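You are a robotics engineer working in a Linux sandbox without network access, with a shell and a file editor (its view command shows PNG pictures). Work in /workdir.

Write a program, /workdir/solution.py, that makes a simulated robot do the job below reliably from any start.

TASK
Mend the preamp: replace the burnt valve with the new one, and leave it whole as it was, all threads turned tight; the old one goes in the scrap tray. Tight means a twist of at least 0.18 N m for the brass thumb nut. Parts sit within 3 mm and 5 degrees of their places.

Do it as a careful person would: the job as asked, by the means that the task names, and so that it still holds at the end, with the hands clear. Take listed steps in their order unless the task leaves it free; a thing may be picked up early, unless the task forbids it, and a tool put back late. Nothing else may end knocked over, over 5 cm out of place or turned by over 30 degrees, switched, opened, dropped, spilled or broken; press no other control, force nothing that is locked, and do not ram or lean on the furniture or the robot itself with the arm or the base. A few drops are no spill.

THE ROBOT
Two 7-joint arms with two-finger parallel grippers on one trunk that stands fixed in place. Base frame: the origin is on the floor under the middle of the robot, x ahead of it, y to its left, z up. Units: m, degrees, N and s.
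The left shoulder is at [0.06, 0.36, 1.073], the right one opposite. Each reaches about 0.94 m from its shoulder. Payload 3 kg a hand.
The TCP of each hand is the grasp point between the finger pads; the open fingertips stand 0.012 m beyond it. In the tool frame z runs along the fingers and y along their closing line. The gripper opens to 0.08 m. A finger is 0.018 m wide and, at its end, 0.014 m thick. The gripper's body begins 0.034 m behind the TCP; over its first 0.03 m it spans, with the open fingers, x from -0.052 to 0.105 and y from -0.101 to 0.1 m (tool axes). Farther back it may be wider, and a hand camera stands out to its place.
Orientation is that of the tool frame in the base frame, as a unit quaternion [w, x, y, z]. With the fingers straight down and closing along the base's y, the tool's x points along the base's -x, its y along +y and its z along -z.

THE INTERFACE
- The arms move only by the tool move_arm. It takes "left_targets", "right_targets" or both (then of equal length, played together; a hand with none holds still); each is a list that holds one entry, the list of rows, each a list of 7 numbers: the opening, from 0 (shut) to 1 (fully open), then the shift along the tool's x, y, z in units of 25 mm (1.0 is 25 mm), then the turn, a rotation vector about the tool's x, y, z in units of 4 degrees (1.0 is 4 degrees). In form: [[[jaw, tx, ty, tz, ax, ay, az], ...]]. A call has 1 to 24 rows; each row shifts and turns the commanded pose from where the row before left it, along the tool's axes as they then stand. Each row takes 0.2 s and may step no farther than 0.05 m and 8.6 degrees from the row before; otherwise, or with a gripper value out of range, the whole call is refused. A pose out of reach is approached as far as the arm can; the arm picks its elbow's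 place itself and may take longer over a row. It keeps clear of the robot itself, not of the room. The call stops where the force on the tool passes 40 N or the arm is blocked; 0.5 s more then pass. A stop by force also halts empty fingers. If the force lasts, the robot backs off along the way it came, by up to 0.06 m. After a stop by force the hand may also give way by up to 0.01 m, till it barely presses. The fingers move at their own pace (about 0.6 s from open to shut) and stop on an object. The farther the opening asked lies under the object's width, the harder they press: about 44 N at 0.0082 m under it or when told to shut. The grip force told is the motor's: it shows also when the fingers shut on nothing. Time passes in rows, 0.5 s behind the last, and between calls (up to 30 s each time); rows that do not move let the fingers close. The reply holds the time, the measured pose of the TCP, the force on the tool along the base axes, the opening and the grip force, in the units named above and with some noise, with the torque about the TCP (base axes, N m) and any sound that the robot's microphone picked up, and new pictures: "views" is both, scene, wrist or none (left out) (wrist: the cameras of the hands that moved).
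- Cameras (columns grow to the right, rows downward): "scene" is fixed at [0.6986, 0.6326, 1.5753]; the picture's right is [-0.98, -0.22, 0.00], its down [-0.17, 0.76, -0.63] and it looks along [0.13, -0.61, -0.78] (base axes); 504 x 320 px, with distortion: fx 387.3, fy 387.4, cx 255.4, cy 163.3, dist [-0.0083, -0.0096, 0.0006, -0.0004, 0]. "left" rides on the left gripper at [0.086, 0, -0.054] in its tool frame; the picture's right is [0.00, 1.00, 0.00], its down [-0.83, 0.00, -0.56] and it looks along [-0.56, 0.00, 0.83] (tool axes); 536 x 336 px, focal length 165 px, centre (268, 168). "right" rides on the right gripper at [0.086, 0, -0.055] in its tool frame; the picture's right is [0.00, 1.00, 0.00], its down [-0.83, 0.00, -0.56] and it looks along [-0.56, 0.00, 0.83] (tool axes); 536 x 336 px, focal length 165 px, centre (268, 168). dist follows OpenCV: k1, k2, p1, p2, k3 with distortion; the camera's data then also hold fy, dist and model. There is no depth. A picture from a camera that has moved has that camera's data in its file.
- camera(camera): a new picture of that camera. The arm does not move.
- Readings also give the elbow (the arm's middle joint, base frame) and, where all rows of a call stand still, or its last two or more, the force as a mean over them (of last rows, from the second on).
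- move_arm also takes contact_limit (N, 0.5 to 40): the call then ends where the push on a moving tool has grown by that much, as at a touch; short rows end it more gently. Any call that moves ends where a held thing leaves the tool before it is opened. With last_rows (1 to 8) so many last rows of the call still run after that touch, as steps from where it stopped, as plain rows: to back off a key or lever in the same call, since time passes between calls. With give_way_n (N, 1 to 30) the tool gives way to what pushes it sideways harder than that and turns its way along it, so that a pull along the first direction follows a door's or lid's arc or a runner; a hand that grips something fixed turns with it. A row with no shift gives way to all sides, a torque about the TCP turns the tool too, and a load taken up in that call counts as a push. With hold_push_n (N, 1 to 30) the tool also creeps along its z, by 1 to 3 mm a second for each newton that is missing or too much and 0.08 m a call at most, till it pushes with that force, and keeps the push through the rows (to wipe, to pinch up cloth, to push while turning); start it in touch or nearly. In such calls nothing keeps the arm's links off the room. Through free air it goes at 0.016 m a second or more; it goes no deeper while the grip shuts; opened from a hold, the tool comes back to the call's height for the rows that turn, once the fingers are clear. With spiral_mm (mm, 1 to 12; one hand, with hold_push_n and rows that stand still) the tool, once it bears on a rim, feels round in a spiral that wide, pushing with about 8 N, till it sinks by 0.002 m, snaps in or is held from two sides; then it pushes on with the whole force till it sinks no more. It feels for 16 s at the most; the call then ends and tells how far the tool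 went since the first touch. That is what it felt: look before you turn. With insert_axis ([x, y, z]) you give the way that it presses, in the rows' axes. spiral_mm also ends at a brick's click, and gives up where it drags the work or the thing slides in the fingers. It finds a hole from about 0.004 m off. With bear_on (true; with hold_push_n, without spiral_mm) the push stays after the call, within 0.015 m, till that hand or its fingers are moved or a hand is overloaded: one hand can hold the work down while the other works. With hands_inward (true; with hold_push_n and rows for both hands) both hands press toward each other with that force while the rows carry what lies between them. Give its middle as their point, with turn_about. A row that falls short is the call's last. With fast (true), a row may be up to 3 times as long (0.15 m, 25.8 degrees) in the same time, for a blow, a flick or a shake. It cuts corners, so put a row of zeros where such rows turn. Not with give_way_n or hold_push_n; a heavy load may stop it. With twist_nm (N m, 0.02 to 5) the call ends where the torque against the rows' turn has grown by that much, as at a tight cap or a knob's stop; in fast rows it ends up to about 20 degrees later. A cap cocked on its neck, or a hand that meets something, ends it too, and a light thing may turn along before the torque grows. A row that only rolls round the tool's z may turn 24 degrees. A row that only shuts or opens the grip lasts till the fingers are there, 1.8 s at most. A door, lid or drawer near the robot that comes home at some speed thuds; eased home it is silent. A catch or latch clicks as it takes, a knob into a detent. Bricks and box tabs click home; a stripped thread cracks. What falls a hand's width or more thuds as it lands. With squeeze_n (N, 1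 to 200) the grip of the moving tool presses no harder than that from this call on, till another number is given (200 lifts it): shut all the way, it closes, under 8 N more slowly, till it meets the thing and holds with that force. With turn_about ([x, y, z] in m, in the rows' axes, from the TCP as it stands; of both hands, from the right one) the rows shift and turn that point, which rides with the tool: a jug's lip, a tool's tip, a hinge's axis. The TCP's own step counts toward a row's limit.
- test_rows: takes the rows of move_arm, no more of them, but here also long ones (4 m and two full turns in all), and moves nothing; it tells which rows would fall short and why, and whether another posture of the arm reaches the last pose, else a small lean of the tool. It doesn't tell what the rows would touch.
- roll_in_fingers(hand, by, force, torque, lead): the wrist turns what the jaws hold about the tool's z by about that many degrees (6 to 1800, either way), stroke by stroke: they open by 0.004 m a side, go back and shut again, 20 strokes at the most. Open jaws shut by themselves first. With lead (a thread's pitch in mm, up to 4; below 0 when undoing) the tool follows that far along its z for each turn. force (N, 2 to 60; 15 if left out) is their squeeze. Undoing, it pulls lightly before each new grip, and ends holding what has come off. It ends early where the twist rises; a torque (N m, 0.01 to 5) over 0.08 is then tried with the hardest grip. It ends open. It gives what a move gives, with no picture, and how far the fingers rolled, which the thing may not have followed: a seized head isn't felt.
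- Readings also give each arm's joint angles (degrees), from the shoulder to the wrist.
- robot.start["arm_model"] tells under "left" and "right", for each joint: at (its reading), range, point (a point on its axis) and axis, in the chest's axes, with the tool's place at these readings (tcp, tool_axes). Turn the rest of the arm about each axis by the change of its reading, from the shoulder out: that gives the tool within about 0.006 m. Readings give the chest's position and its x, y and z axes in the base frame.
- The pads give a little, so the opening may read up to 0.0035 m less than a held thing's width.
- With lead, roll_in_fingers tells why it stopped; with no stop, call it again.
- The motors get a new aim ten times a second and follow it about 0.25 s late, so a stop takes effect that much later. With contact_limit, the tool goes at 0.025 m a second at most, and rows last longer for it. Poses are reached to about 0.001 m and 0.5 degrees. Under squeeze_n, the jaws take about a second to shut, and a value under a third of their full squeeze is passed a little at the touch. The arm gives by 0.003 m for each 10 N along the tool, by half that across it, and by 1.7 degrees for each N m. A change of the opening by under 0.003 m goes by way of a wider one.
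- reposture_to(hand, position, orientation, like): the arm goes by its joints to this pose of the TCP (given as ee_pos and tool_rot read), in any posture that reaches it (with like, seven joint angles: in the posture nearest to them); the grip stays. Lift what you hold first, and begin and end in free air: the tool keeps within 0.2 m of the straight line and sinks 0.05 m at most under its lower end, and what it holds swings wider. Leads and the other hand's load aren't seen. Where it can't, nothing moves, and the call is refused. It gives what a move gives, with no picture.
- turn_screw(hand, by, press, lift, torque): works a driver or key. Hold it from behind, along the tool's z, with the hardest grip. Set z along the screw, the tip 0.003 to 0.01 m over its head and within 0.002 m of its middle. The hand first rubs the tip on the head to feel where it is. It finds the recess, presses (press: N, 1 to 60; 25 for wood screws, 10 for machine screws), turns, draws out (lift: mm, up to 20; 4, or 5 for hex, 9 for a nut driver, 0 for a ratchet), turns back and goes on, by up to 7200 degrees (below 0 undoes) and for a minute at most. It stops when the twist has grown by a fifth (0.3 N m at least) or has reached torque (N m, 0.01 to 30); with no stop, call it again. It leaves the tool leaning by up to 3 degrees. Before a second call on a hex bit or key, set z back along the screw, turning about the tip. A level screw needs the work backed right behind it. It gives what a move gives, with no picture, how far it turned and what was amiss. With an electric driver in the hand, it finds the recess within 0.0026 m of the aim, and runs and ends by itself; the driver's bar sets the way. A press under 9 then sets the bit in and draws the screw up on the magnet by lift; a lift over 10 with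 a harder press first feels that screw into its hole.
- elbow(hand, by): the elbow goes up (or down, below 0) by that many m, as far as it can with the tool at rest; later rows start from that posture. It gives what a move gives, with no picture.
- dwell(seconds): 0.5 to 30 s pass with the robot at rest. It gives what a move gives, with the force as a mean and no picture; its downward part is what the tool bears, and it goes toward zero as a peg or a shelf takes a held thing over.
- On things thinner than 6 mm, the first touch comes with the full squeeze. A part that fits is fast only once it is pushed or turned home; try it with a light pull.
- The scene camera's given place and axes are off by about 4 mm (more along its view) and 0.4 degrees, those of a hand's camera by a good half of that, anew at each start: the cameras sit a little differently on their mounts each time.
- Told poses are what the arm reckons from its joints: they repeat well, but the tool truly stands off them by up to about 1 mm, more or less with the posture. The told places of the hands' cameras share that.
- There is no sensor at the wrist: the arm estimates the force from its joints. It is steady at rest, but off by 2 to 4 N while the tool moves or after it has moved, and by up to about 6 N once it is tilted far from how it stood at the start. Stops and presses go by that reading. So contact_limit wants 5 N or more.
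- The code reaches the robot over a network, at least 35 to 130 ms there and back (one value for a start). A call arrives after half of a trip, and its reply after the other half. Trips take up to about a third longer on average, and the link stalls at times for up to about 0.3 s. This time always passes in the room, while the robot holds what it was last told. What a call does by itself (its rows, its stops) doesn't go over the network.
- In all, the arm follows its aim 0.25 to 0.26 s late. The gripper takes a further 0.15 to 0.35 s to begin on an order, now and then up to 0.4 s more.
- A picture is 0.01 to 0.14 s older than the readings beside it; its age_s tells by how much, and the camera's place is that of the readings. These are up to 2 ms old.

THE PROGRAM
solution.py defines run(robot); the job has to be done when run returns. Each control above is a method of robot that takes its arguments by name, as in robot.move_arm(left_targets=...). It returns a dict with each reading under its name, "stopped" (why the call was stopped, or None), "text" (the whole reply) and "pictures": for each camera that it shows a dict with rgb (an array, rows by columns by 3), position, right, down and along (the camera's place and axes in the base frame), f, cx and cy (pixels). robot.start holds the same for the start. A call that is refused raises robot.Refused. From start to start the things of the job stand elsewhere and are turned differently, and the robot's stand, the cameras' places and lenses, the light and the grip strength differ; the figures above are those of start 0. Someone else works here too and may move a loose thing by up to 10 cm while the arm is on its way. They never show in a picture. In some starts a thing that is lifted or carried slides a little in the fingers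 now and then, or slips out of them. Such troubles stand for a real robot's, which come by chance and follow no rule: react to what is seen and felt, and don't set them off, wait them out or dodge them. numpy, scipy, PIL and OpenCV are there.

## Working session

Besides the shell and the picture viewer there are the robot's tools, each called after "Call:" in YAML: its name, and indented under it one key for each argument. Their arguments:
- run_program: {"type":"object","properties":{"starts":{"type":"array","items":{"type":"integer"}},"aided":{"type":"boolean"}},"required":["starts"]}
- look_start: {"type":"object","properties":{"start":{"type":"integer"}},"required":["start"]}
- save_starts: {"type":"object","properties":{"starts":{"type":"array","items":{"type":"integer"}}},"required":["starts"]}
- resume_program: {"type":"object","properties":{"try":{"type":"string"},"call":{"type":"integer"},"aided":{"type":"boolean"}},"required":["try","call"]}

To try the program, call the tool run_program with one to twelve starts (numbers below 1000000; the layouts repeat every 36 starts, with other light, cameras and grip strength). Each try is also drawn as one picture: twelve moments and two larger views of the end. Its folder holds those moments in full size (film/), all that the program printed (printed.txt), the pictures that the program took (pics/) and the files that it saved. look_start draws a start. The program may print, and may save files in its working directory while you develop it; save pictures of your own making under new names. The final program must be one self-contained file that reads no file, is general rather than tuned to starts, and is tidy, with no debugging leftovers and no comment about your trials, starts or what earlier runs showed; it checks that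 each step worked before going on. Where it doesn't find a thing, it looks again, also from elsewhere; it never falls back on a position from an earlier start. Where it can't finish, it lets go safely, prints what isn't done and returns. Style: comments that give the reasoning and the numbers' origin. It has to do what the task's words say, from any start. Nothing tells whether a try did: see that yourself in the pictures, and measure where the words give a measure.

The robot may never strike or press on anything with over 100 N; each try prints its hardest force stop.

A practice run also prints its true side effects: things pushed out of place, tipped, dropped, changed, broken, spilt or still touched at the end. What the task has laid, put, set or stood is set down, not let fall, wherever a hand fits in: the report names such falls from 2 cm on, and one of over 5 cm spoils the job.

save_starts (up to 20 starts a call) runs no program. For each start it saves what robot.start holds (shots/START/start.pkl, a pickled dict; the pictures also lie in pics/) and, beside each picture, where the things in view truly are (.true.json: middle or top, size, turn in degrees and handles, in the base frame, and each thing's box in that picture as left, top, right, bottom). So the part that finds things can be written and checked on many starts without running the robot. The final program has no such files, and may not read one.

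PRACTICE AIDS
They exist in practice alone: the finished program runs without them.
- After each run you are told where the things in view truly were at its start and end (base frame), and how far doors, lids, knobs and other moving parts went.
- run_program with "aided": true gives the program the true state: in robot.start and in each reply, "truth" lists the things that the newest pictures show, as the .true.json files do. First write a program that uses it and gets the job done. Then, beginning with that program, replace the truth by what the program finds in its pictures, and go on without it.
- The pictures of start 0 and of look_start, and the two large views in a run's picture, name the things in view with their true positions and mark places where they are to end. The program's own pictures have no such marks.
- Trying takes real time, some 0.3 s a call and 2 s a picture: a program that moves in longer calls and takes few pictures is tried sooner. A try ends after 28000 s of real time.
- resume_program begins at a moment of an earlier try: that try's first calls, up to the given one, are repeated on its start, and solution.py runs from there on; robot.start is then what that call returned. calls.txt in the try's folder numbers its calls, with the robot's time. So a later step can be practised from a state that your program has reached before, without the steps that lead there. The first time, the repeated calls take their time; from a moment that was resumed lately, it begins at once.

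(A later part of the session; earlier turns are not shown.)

```bash
cd /workdir && ls && cat dev/mk.sh && wc -l src/*.py && cat src/a_base.py src/b_view.py
```

```text
dev
m0.png
m1.png
m2.png
pics
runs
shots
solution.py
src
src_v1
src_v2
src_v3
src_v4
start0
tr.py
v.png
v2.png
#!/bin/bash
cd /workdir; cat src/a_base.py src/b_view.py src/c_arm.py src/d_things.py src/e_job.py "$@" > solution.py; python -m pyflakes solution.py 2>/dev/null; python -c "import ast;ast.parse(open('solution.py').read())"; wc -l solution.py
   77 src/a_base.py
  229 src/b_view.py
  134 src/c_arm.py
  179 src/d_things.py
  583 src/e_job.py
    4 src/f_run.py
 1206 total
"""Mends a valve preamp: takes off nuts, cage and shield can, swaps the valve and builds it all up again.

The left hand does the work on the preamp; the right one only takes the burnt valve to the scrap tray. Each thing is
found by its outline in a hand camera's picture just before it is needed, and each step is checked by the fingers'
opening, by touch or by sound. Lengths are in m, angles in degrees and points in the base frame unless said otherwise.
"""
from functools import partial

import cv2
import numpy as np
from scipy.ndimage import map_coordinates
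from scipy.optimize import least_squares
from scipy.spatial.transform import Rotation

UP = np.array([0.0, 0.0, 1.0])
TABLE = 0.72  # Height of the table top, measured by touch.
DECK = 0.776  # Height of the preamp's top, likewise.
STUD = 0.066  # Each of the two studs stands this far to the side of the valve's socket.
FLAT = 45  # A thumb nut has eight flats.
THREAD = 48  # Six turns, counted in flats, take a nut from the top of its stud down to the cage's flange.
HIGHEST_YAW = 110  # Over the preamp, the left wrist's last joint reaches its limit just beyond this.
RIGHTING = (25, -52)  # The leans at which first the camera, then the housing of a hand all but touch the table.
IN_RING = (0, 0, 0.005)  # The new valve's foot in the frame of its tray.


def spin(yaw):
    """Rotation about the vertical by yaw degrees."""
    c, s = np.cos(np.radians(yaw)), np.sin(np.radians(yaw))
    return np.array([[c, -s, 0.0], [s, c, 0.0], [0.0, 0.0, 1.0]])


def pitch(angle):
    """Rotation about y that tips the vertical toward -x by that many degrees."""
    return Rotation.from_euler('y', -angle, degrees=True).as_matrix()


def wrap(angle, period=360.0):
    return (angle + period / 2) % period - period / 2


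def bearing(vector):
    return np.degrees(np.arctan2(vector[..., 1], vector[..., 0]))


def at_height(point, z):
    return np.array([point[0], point[1], z])


def apart(a, b):
    """Distance between points as seen from above."""
    return np.linalg.norm(np.asarray(a)[..., :2] - np.asarray(b)[..., :2], axis=-1)


def table_grid(step):
    """Points on the table, from its front edge to the leaflet and the tools at its back."""
    x, y = np.meshgrid(np.arange(0.56, 0.95, step), np.arange(-0.48, 0.68, step))
    return np.stack([x.ravel(), y.ravel(), np.full(x.size, TABLE)], 1)


class Place:
    """Where a thing stands: the middle of its foot and its yaw. Its own x points to its back, its y to its left.

    tilt is how far a part has toppled toward its front, or None while that is not known.
    """

    def __init__(self, point, yaw=0.0, tilt=0):
        self.point, self.yaw, self.tilt = np.array(point, float), float(yaw), tilt

    def to_base(self, local):
        return np.asarray(local, float) @ spin(self.yaw).T + self.point

    def to_local(self, points):
        return (np.asarray(points, float) - self.point) @ spin(self.yaw)

    def nudged(self, change):
        """This place shifted along x and y (mm) and turned (degrees)."""
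        return Place(self.point + [change[0] / 1000, change[1] / 1000, 0], self.yaw + change[2], self.tilt)


# ---------------------------------------------------------------- Seeing ----

RED, ORANGE, BRASS, GREEN, DARK, LIGHT, ODD = range(7)


class View:
    """A hand camera's picture as colour maps, with its geometry. The fingers begin at last_row."""

    def __init__(self, picture, last_row, mount_error):
        self.picture, self.last_row = picture, last_row
        self.correct(mount_error)
        rgb = cv2.GaussianBlur(picture['rgb'].astype(np.float32), (0, 0), 0.6)
        grey = self.table_colour(rgb)
        red, green, blue = np.moveaxis(rgb / grey, -1, 0)
        warm, yellow, bright = red - green, green - blue, (red + green + blue) / 3
        around = cv2.medianBlur(np.ascontiguousarray(picture['rgb'], np.uint8), 61)
        # Each map is about 0 on the table and 1 or more on what it is named for; ODD is unlike its surroundings.
        self.maps = np.stack([np.maximum(warm - np.maximum(yellow, 0), 0) / 0.3,
                              np.maximum(np.minimum(warm, 2 * yellow), 0) / 0.5,
                              np.clip((np.minimum(red, green) - blue) / (green + 0.1) / 0.4, 0, 1),
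                              np.maximum(-warm, 0) / 0.12,
                              (1 - bright) / 0.5,
                              np.log(np.clip(bright, 0.3, 1.25)) / 0.3,
                              np.abs((rgb - around) / grey).max(-1) / 0.3])

    def table_colour(self, rgb):
        """The commonest tint on the table's plane. The table is grey, so this takes out exposure and colour cast."""
        points = table_grid(0.005)
        pixels = self.project(points[self.sees(points)]).round().astype(int)
        found = rgb[pixels[:, 1], pixels[:, 0]] + 1
        tints = np.diff(np.log(found))
        plain = np.ones(len(found), bool)
        for tolerance in (0.2, 0.1, 0.06):
            off = np.abs(tints - np.median(tints[plain], 0)).max(1)
            plain = off <= max(tolerance, off.min())
        return np.median(found[plain], 0)

    def correct(self, mount_error):
        """Shifts (m) and turns (radians) the camera along its own axes from where it is said to be."""
        given = np.array([self.picture[axis] for axis in ('right', 'down', 'along')], float)
        self.origin = np.array(self.picture['position'], float) + mount_error[:3] @ given
        self.axes = Rotation.from_rotvec(mount_error[3:]).as_matrix() @ given

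    def project(self, points):
        ahead = (points - self.origin) @ self.axes.T
        centre = np.array([self.picture['cx'], self.picture['cy']]) - 0.5
        return centre + self.picture['f'] * ahead[..., :2] / np.maximum(ahead[..., 2:], 1e-3)

    def sees(self, points):
        pixel, width = self.project(points), self.picture['rgb'].shape[1]
        return (pixel.min(-1) > 2) & (pixel[..., 0] < width - 3) & (pixel[..., 1] < self.last_row)

    def read(self, colours, pixels):
        where = np.broadcast_arrays(colours, pixels[..., 1], pixels[..., 0])
        return map_coordinates(self.maps, where, order=1, mode='nearest')


def rim(colour, points, rising, faces=(UP, 0)):
    """An edge of a thing: points in its own frame, and the way in which a colour map rises across it.

    It shows when just one of two faces, given by their normals, is turned to the camera. That holds for a silhouette
    and, with one face left out, for a mark on the other.
    """
    return np.stack(np.broadcast_arrays(colour, points, np.gradient(points, axis=0), rising, *faces), 1)


def line(colour, start, end, rising, faces=(UP, 0), count=10):
    return rim(colour, np.linspace(start, end, count + 2)[1:-1], rising, faces)


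def spokes(count, span=(-180, 180), turn=0.0):
    angles = np.radians(np.linspace(*span, 2 * count + 1)[1::2] + turn)
    return np.stack([np.cos(angles), np.sin(angles), 0 * angles], 1)


def arc(colour, radius, z, rising, faces=(UP, 0), span=(-180, 180), count=24):
    """Part of a level circle. The colour rises 'in', 'out' or 'down'."""
    out = spokes(count, span)
    return rim(colour, radius * out + z * UP, {'in': -out, 'out': out, 'down': -UP}[rising], faces)


def rectangle(colour, front, back, right, left, z, count=12):
    sides = [((front, right, z), (front, left, z), (1, 0, 0)), ((back, right, z), (back, left, z), (-1, 0, 0)),
             ((front, right, z), (back, right, z), (0, 1, 0)), ((front, left, z), (back, left, z), (0, -1, 0))]
    return np.vstack([line(colour, *side, count=count) for side in sides])


def walled(rims, depth):
    """Level rims along the top of a wall. Where that is turned to the camera, the colour ends at its foot instead."""
    top, foot = rims.copy(), rims.copy()
    top[:, 5], foot[:, 4], foot[:, 5] = -rims[:, 3], -rims[:, 3], -UP
    foot[:, 1] -= depth * UP
    return np.vstack([top, foot])


def turned(colour, profile):
    """The silhouette of a round thing, from the (radius, height) corners of its convex profile, foot first."""
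    steps = np.diff(profile, axis=0)
    slopes = [(0, -1), *(steps[:, ::-1] * [1, -1] / np.linalg.norm(steps, axis=1)[:, None]), (0, 1)]
    normals = [outward * spokes(24) + upward * UP for outward, upward in slopes]
    rims = [rim(colour, radius * spokes(24) + z * UP, -(below + above) / 2, (below, above))
            for (radius, z), below, above in zip(profile, normals, normals[1:])]
    for (radius, z), (wider, higher) in zip(profile, steps):
        if wider == 0:
            rims += [line(colour, radius * out + z * UP, radius * out + (z + higher) * UP, -out, faces,
                          2 + int(higher / 0.005))
                     for out, *faces in zip(spokes(12), spokes(12, turn=-15), spokes(12, turn=15))]
    return np.vstack(rims)


def stripe(colour, radius, low, high):
    """A band round a cylinder: its two edges, and its ends where it passes out of sight."""
    out = spokes(24)
    edges = [rim(colour, radius * out + z * UP, way * UP, (out, 0)) for z, way in ((low, 1), (high, -1))]
    return np.vstack([*edges, turned(colour, [(radius, low), (radius, high)])[2 * len(out):]])


def toppled(rims, tilt, waist):
    """The rims of a thing that has tipped toward its front, with the point at height waist over the origin."""
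    rims = np.vstack(rims)
    rims[:, 1] -= waist * UP
    rims[:, 1:] = rims[:, 1:] @ pitch(tilt).T
    rims[:, 1] -= rims[:, 1, 2].min() * UP
    return rims


class Outline:
    """How a thing is known in a picture: by its rims, of which the share `sure` must show.

    It is sought on a grid of `step` at the given yaws. A round thing has none: its x points away from the camera.
    `slack` is how far its rims may be off, where that is more than a pixel.
    """

    def __init__(self, rims, step, sure, yaws=None, slack=0.0, tilt=0):
        self.step, self.sure, self.yaws, self.slack, self.tilt = step, sure, yaws, slack, tilt
        self.rims = np.vstack(rims)

    def seen_from(self, eye):
        """Which rim points show to a camera at eye (in the thing's frame)."""
        points, faces = self.rims[:, 1], self.rims[:, 4:]
        facing = np.einsum('...i,nfi->...nf', eye, faces) > np.einsum('ni,nfi->nf', points, faces)
        return facing[..., 0] != facing[..., 1]

    def scan(self, view, grid):
        """A rough search: the five places on the grid where the colours change most as the rims say."""
        if not len(grid):
            return []
        options = [bearing(grid - view.origin)] if self.yaws is None else [np.full(len(grid), y) for y in self.yaws]
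        scores, rims = [], self.rims[1::3]
        for yaws in options:
            turn = Rotation.from_rotvec(np.radians(yaws)[:, None] * UP).as_matrix()
            spot, shown = np.nonzero(self.seen_from(np.einsum('gi,gij->gj', view.origin - grid, turn))[:, 1::3])
            high, low = (grid[spot] + np.einsum('nij,nj->ni', turn[spot], (rims[:, 1] + shift * rims[:, 3])[shown])
                         for shift in (0.7 * self.step, -0.7 * self.step))
            colours = rims[shown, 0, 0]
            rise = view.read(colours, view.project(high)) - view.read(colours, view.project(low))
            scores.append(np.bincount(spot, np.clip(rise, -0.7, 0.7) * view.sees(low)) / np.bincount(spot))
        scores, options, places = np.array(scores), np.array(options), []
        for _ in range(5):
            option, spot = np.unravel_index(scores.argmax(), scores.shape)
            places.append(Place(grid[spot], options[option, spot], self.tilt))
            alike = (np.linalg.norm(grid - grid[spot], axis=1) < 0.015) & (abs(wrap(options - places[-1].yaw)) < 50)
            scores[alike] = -1
        return places

    def trace(self, view, place, span):
        """Seeks the steepest rise within span pixels of each rim point, across its rim.

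        Gives a row for each edge found (the rim's point, the edge's pixel, its normal) and how many were to be found.
        """
        colours, local, ahead, rising = np.moveaxis(self.rims[self.seen_from(place.to_local(view.origin)), :4], 1, 0)
        pixel, along, across = (view.project(place.to_base(local + step)) for step in (0, 0.1 * ahead, 0.001 * rising))
        normal = (along - pixel)[:, ::-1] * [1, -1]
        normal *= (np.sign((normal * (across - pixel)).sum(1)) / (np.linalg.norm(normal, axis=1) + 1e-9))[:, None]
        offsets = np.arange(-span - 1.5, span + 1.6, 0.25)
        profile = view.read(colours[:, :1], pixel[:, None] + offsets[:, None] * normal[:, None])
        # An edge is placed by its slope over 1.5 px and judged by its rise over 3 px, the width of the lens's blur.
        slope, rise = profile[:, 9:-3] - profile[:, 3:-9], profile[:, 12:] - profile[:, :-12]
        peak, seen = slope.argmax(1), view.sees(place.to_base(local))
        good = seen & (rise[np.arange(len(peak)), peak] > 0.3) & (peak > 0) & (peak < slope.shape[1] - 1)
        # A thing that is mostly out of the picture must not pass on the little that is left of it.
        due = max(seen.sum(), 0.6 * len(seen))
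        return np.hstack([local, pixel + offsets[6 + peak][:, None] * normal, normal])[good], due

    def fit(self, view, guess):
        """Moves a guessed place onto the picture's edges. Gives the share of the rims that then show, and the place."""
        turns = self.yaws is not None
        place = Place(guess.point, guess.yaw if turns else bearing(guess.point - view.origin), self.tilt)
        pixels = max(1.0, self.slack * view.picture['f'] / np.linalg.norm(guess.point - view.origin))
        for span in (5, 3, 2):
            edges, due = self.trace(view, place, span * pixels)
            if len(edges) < 10:
                return 0.0, place
            change = least_squares(lambda c: np.append(misses(view, place.nudged(c * [1, 1, turns]), edges), 0.02 * c),
                                   np.zeros(3), loss='cauchy', f_scale=0.7 * pixels).x
            place = place.nudged(change)
        return (np.abs(misses(view, place, edges)) < 1.2 * pixels).sum() / due, place


def misses(view, place, edges):
    """Distances in pixels between the rim points of a thing at this place and the edges traced for them."""
    return ((view.project(place.to_base(edges[:, :3])) - edges[:, 3:5]) * edges[:, 5:]).sum(1)


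def calibrate(views, outline, place):
    """Finds how the camera truly sits on the hand: only then do its views of one thing from all sides agree.

    Gives the mount's error and the median miss in pixels that is left.
    """
    usual = np.array([0.002] * 3 + [np.radians(0.25)] * 3)  # The stated error of a hand camera's mount.

    def apply(guess):
        for view in views:
            view.correct(guess[:6] * usual)
        return place.nudged(guess[6:])

    def errors(guess, edges):
        moved = apply(guess)
        return np.concatenate([misses(view, moved, seen) for view, seen in zip(views, edges)] + [0.5 * guess[:6]])

    best = np.zeros(9)
    for span in (6, 3, 2):
        found = apply(best)
        edges = [outline.trace(view, found, span)[0] for view in views]
        result = least_squares(errors, best, args=(edges,), loss='cauchy', f_scale=0.5)
        best = result.x
    return best[:6] * usual, np.median(np.abs(result.fun))
```

```bash
cd /workdir && cat src/c_arm.py src/d_things.py
```

```text
# ---------------------------------------------------------------- The arms ----

class Setback(Exception):
    """A step did not work; it can be tried again."""


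def needed(pose):
    if pose is None:
        raise Setback('there is no room for the hand')
    return pose


def tool_axes(yaw, lean):
    """Fingers down, the hand's camera looking along yaw; lean swings the fingertips that way too."""
    return spin(yaw) @ pitch(lean) @ np.diag([-1.0, 1.0, -1.0])


def plate(x0, x1, y0, y1, z):
    """A level rectangle as points, close enough together that no stud or wall slips between them unseen."""
    xs, ys = (np.linspace(a, b, int(abs(b - a) / 0.012) + 2) for a, b in ((x0, x1), (y0, y1)))
    return np.array([(x, y, z) for x in xs for y in ys])


class Arm:
    """One arm. Rows are steps from the pose last commanded, so that pose (the aim) is kept beside the measured one."""

    def __init__(self, robot, side, rest, usual_lean):
        self.robot, self.side, self.rest, self.usual_lean = robot, side, np.array(rest), usual_lean
        self.shoulder = np.array([0.06, 0.36 if side == 'left' else -0.36, 1.073])
        self.mount_error = np.zeros(6)
        self.held, self.held_yaw, self.dropped = None, 0.0, None
        self.yaw, self.lean, self.sounds = 0.0, usual_lean, []
        self.read(robot.start)
        self.jaw = min(self.gap, 0.08)
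        self.adopt_measured()

    def read(self, reply):
        w, x, y, z = reply[self.side + '_tool_rot']
        self.position, self.axes = np.array(reply[self.side + '_ee_pos']), Rotation.from_quat([x, y, z, w]).as_matrix()
        self.gap, self.stopped = reply[self.side + '_finger_gap'], reply.get('stopped') or ''
        self.sounds += [sound for sound in ('pop', 'snap') if sound in str(reply.get('heard'))]

    def adopt_measured(self):
        self.aim, self.aim_axes = self.position.copy(), self.axes
        self.yaw += wrap(bearing(self.axes[:, 1]) - 90 - self.yaw)

    def reaches(self, point, yaw, lean):
        """The wrist lies 0.21 m behind the TCP and, by the arm's model, gets 0.8 m from the shoulder."""
        return np.linalg.norm(point - 0.21 * tool_axes(yaw, lean)[:, 2] - self.shoulder) < 0.803

    def underside(self, jaw):
        """Points on the underside of the hand and of its load, from the TCP, with the hand at yaw 0."""
        hand = [plate(-0.02, 0.02, -0.103, 0.103, -0.034),  # The bar on which the fingers run.
                plate(-0.052, -0.029, -0.021, 0.021, -0.045),  # The housing behind it.
                plate(0.064, 0.106, -0.021, 0.021, -0.038)]  # The camera.
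        for side in (1, -1):
            hand += [plate(-0.009, 0.009, side * jaw / 2, side * (jaw / 2 + 0.015), 0.012),
                     plate(-0.011, 0.011, side * jaw / 2, side * (jaw / 2 + 0.027), -0.007)]
        points = [np.vstack(hand) @ tool_axes(0, self.lean).T]
        if self.held:
            # Counted 5 mm short, so that the pose in which it stands on its foot is a free one.
            points += [plate(*block[:4], 0.005 - self.held.grip) @ spin(self.held_yaw).T for block in self.held.blocks]
        return np.vstack(points)

    def row_to(self, jaw, point, yaw):
        """The row that takes the aim to this pose. A tilt too large for one row is left for the next ones."""
        turn = np.degrees(Rotation.from_matrix(self.aim_axes.T @ tool_axes(yaw, self.lean)).as_rotvec())
        if np.hypot(*turn[:2]) > 1e-6:
            turn *= min(1.0, 8.5 / np.linalg.norm(turn))
        shift = self.aim_axes.T @ (point - self.aim)
        self.aim_axes = self.aim_axes @ Rotation.from_rotvec(np.radians(turn)).as_matrix()
        self.jaw, self.aim, self.yaw = jaw, np.array(point), yaw
        return np.round([jaw / 0.08, *shift / 0.025, *turn / 4], 9).tolist()

    def play(self, way, **options):
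        """Goes through (jaw, point, yaw) waypoints, a row each. Tells whether a stop ended that early."""
        for first in range(0, len(way), 24):
            start, rows = self.aim, [self.row_to(*waypoint) for waypoint in way[first:first + 24]]
            try:
                self.read(self.robot.move_arm(**{self.side + '_targets': [rows]}, **options))
            except self.robot.Refused as refusal:
                self.adopt_measured()
                raise Setback(f'a move was refused: {refusal}')
            fell_short = np.linalg.norm(self.position - self.aim) > 0.008 or \
                Rotation.from_matrix(self.axes.T @ self.aim_axes).magnitude() > np.radians(3)
            # After a touch the robot keeps its aim on the line of the rows; after other stops it takes the true pose.
            if "on the row's line" in self.stopped:
                course = self.aim - start
                self.aim = start + course * ((self.position - start) @ course) / (course @ course + 1e-12)
            elif self.stopped or fell_short or 'hold_push_n' in options:
                self.adopt_measured()
            if self.held and (self.gap < self.held.width / 2 or 'left the tool' in self.stopped):
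                self.held, self.dropped = None, self.held
                raise Setback(f'the {self.dropped.name} slipped out of the fingers')
            if self.stopped:
                return True
        return False

    def move(self, point=None, yaw=None, jaw=None, step=0.035, turn=7.0, **options):
        """A straight move, in rows of at most step m and turn degrees; what is left out stays as it is."""
        point = self.aim if point is None else np.asarray(point, float)
        yaw, jaw = self.yaw if yaw is None else yaw, self.jaw if jaw is None else jaw
        tilt = np.degrees(Rotation.from_matrix(self.aim_axes.T @ tool_axes(self.yaw, self.lean)).magnitude())
        rows = max(np.linalg.norm(point - self.aim) / step, (abs(yaw - self.yaw) + tilt) / turn)
        shares = np.linspace(0, 1, max(1, int(np.ceil(rows - 1e-3))) + 1)[1:]
        return self.play([(jaw, self.aim + s * (point - self.aim), self.yaw + s * (yaw - self.yaw)) for s in shares],
                         **options)

    def approach(self, point):
        """Goes slowly down to a point in free air and makes good what the aim had drifted. Tells whether it touched.

        A press leaves the robot's own aim a few mm from where the hand stood, and no reading tells by how much.
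        """
        touched = self.move(point, step=0.005, contact_limit=8)
        if not touched and np.linalg.norm(self.position - point) > 0.0005:
            yaw = self.yaw
            self.adopt_measured()
            touched = self.move(point, yaw, contact_limit=8)
        return touched

    def touch_down(self, lowest):
        """Sinks at 10 mm a second till it touches; 5 N is the least that the force estimate can tell."""
        return self.move(at_height(self.aim, lowest), step=0.002, contact_limit=5)

    def press(self, force, **options):
        self.play([(self.jaw, self.aim, self.yaw)] * 2, hold_push_n=force, **options)

    def look(self):
        picture = self.robot.camera(camera=self.side)['pictures'][self.side]
        view = View(picture, picture['rgb'].shape[0] - 3, self.mount_error)
        view.last_row = view.project(self.position + self.axes @ [0.011, 0, 0.014])[1]
        return view


# ---------------------------------------------------------------- The things ----
# Sizes were measured on the things themselves, in the hand camera's pictures and by touch.

class Thing:
    """Something on the table. blocks are the (front, back, right, left, top) boxes that it fills, in its own frame.

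    It has an outline for each way in which it can rest, the upright one first. Upright, it looks the same again
    when turned by period; a round thing has none.
    """

    def __init__(self, name, blocks, outlines, period=None):
        self.name, self.upright_blocks, self.outlines, self.period = name, blocks, outlines, period
        self.spot = self.holder = self.seat = None

    @property
    def place(self):
        under = self.holder and self.holder.place
        return Place(under.to_base(self.seat), under.yaw) if under else self.spot

    @property
    def blocks(self):
        return self.upright_blocks

    def stand(self, place):
        self.spot, self.holder = place, None

    def sit(self, holder, seat):
        self.spot, self.holder, self.seat = None, holder, np.array(seat, float)


class Part(Thing):
    """A thing to be gripped.

    width: between the pads. waist: how far over its foot the TCP takes it. home: its foot in the preamp's frame.
    lip: how much higher it stands if it misses its seat. push: the force that seats it.
    parking: where on the table it is least in the way of the later steps.
    """

    def __init__(self, name, blocks, outlines, width, waist, home, lip, push, parking, period=None):
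        super().__init__(name, blocks, outlines, period)
        self.width, self.waist, self.home, self.lip, self.push = width, waist, np.array(home, float), lip, push
        self.parking = parking
        self.opening = width + 0.022
        self.tilt = 0  # Kept also while it is in the hand.
        self.engaged, self.tight = 0, False  # For a nut: by how many flats it is screwed on, and whether it is tight.

    @property
    def blocks(self):
        if not self.tilt:
            return self.upright_blocks
        return [(min(front, self.waist - top), self.waist, right, left, self.width / 2 + back)
                for front, back, right, left, top in self.upright_blocks]

    @property
    def grip(self):
        """The TCP's height over the ground: at most 2 cm down a fallen part, and with the fingertips clear."""
        return max(self.width - 0.02 if self.tilt else self.waist, 0.018)

    def stand(self, place):
        super().stand(place)
        self.tilt = place.tilt if place else self.tilt
        self.engaged, self.tight = 0, False

    def sit(self, holder, seat):
        super().sit(holder, seat)
        self.tilt = 0


def fallen(rims, tilt=90, step=0.004, sure=0.65, slack=0.0):
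    """The outline of a part that has toppled."""
    return Outline(rims, step, sure, range(0, 360, 15) if tilt % 180 else None, slack, tilt)


def frame(half_x, half_y, top):
    """The four walls of a tray as blocks."""
    return [(x - 0.003, x + 0.003, -half_y, half_y, top) for x in (0.003 - half_x, half_x - 0.003)] + \
        [(-half_x, half_x, y - 0.003, y + 0.003, top) for y in (0.003 - half_y, half_y - 0.003)]


def square(half, top, y=0.0):
    return -half, half, y - half, y + half, top


def make_preamp():
    """Its frame lies on the red deck, in the middle of the valve's socket."""
    blocks = [(-0.042, 0.108, -0.145, 0.105, 0),  # The chassis.
              (-0.06, -0.042, -0.115, 0, -0.017),  # The knobs.
              (0.044, 0.099, -0.136, -0.066, 0.058),  # The transformer.
              (0.064, 0.092, 0.058, 0.086, 0.046),  # The capacitor.
              square(0.018, 0.012), square(0.003, 0.012, STUD), square(0.003, 0.012, -STUD)]
    # The front panel is cream; the other faces are as red as the deck.
    front, others = np.split(rectangle(RED, -0.0412, 0.108, -0.145, 0.105, 0, 30), [30])
    return Thing('preamp', blocks, [Outline([front, walled(others, 0.05)], 0.008, 0.55, range(-48, 49, 6))], 360)


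def make_spare_tray():
    """A square of green felt with a black ring that holds the new valve."""
    rims = [rectangle(GREEN, -0.042, 0.042, -0.042, 0.042, 0.005), walled(arc(GREEN, 0.021, 0.005, 'out'), -0.014)]
    return Thing('spare valve tray', [*frame(0.05, 0.05, 0.012), square(0.021, 0.019)],
                 [Outline(rims, 0.006, 0.45, range(-45, 45, 10))], 90)


def make_scrap_tray():
    edge = walled(rectangle(ORANGE, -0.05, 0.05, -0.065, 0.065, 0.028), 0.025)
    x, y, _ = edge[:, 1].T
    rims = [edge[(x > -0.049) | (abs(y) > 0.04)]]  # A white label covers the middle of its front.
    # The slack allows for the right hand's camera, which is not calibrated.
    return Thing('scrap tray', frame(0.05, 0.065, 0.028),
                 [Outline(rims, 0.008, 0.8, range(-90, 90, 10), slack=0.005)], 180)


def make_stud():
    """A bright pin that stands out of the cage's black flange."""
    return Thing('stud', [], [Outline([turned(LIGHT, [(0.003, 0.002), (0.003, 0.0125)])], 0.001, 0.6)])


def make_nut(side):
    """A head on a thin collar; fallen, it leans on both, stands on its rim or lies on its head.

    Its home is where its thread begins.
    """
    rims = [turned(BRASS, [(0.007, 0), (0.0131, 0.0075), (0.0131, 0.016)]),
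            arc(DARK, 0.0028, 0.016, 'in', count=16), arc(DARK, 0.0028, 0, 'in', (-UP, 0), count=16)]
    outlines = [Outline(rims, 0.003, 0.75), *(fallen([toppled(rims, tilt, 0.012)], tilt) for tilt in (50, 90, 180))]
    name = 'left thumb nut' if side > 0 else 'right thumb nut'
    return Part(name, [square(0.013, 0.016)], outlines, width=0.024, waist=0.012,
                home=(0, side * STUD, 0.009), lip=0.004, push=5, parking=(0.62, 0.15 + side * 0.15))


def make_cage():
    """A black box with a flange on each side."""
    rims = [walled(rectangle(DARK, -0.027, 0.027, -0.027, 0.027, 0.07, 8), 0.068)]
    for side in (1, -1):
        rims += [walled(line(DARK, (x, side * 0.04, 0.002), (x, side * 0.082, 0.002), (-np.sign(x), 0, 0)), 0.002)
                 for x in (-0.014, 0.014)]
        rims += [line(DARK, (-0.014, side * 0.082, 0.002), (0.014, side * 0.082, 0.002), (0, -side, 0), count=6)]
    corners = [line(DARK, (0.027 * x, 0.027 * y, 0), (0.027 * x, 0.027 * y, 0.07), (-x, -y, 0), ((x, 0, 0), (0, y, 0)))
               for x in (1, -1) for y in (1, -1)]
    outlines = [Outline(rims, 0.005, 0.6, range(-90, 90, 6)), fallen([toppled(rims + corners, 90, 0.044)], step=0.006)]
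    return Part('valve cage', [square(0.027, 0.07), (-0.014, 0.014, -0.082, 0.082, 0.003)], outlines, width=0.054,
                waist=0.044, home=(0, 0, 0), lip=0.013, push=6, parking=(0.62, 0.15), period=180)


def make_can():
    """Its side mirrors the table. Upright it is known by its bright top and the hole in that; lying, by a band of
    highlights along its back, and the hole or the wide bore tells its ends apart."""
    hole, bore = arc(DARK, 0.0055, 0.0588, 'in'), arc(DARK, 0.015, 0, 'in', (-UP, 0))
    lying = [rectangle(LIGHT, -0.029, 0.029, -0.011, 0.011, 0.025, 16), toppled([hole, bore], 90, 0.029)]
    outlines = [Outline([hole, arc(DARK, 0.015, 0.0588, 'out')], 0.003, 0.6),
                fallen(lying, step=0.006, sure=0.55, slack=0.003)]
    return Part('valve shield can', [square(0.017, 0.058)], outlines, width=0.033, waist=0.029,
                home=(0, 0, 0.002), lip=0.011, push=8, parking=(0.68, 0.39))


def make_valve(name, outlines):
    return Part(name, [square(0.011, 0.05)], outlines, width=0.021, waist=0.029,
                home=(0, 0, 0.002), lip=0.011, push=13, parking=(0.62, -0.09))


def make_burnt_valve():
    """A white dome on a dark body."""
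    rims = [arc(DARK, 0.0105, 0.0372, 'down', span=(110, 250), count=16)]
    for side in (1, -1):
        rims += [line(DARK, (0, side * 0.011, 0.012), (0, side * 0.011, 0.028), (0, -side, 0), count=8),
                 line(DARK, (0, side * 0.011, 0.034), (0, side * 0.01, 0.044), (0, side, 0), count=5)]
    glass = turned(ODD, [(0.0105, 0), (0.0105, 0.041), (0.008, 0.047), (0.003, 0.05)])
    return make_valve('burnt valve', [Outline(rims, 0.003, 0.62), fallen([toppled([glass], 90, 0.029)])])


def make_new_valve():
    """Clear glass. Upright, little shows but its mirrored dome and its foot; lying, a green band near the foot and
    the glints on the dome."""
    rims = [arc(ODD, 0.011, 0.041, 'in', span=(-130, 130)), arc(ODD, 0.0105, 0.0, 'in', span=(120, 240), count=10)]
    glints = arc(LIGHT, 0.006, 0.016, 'in', count=12)
    glints[:, 1, 0] -= 0.014
    lying = [toppled([stripe(GREEN, 0.011, 0.005, 0.011)], 90, 0.029), glints]
    return make_valve('new valve', [Outline(rims, 0.003, 0.62, slack=0.0015), fallen(lying, sure=0.74, slack=0.002)])
```

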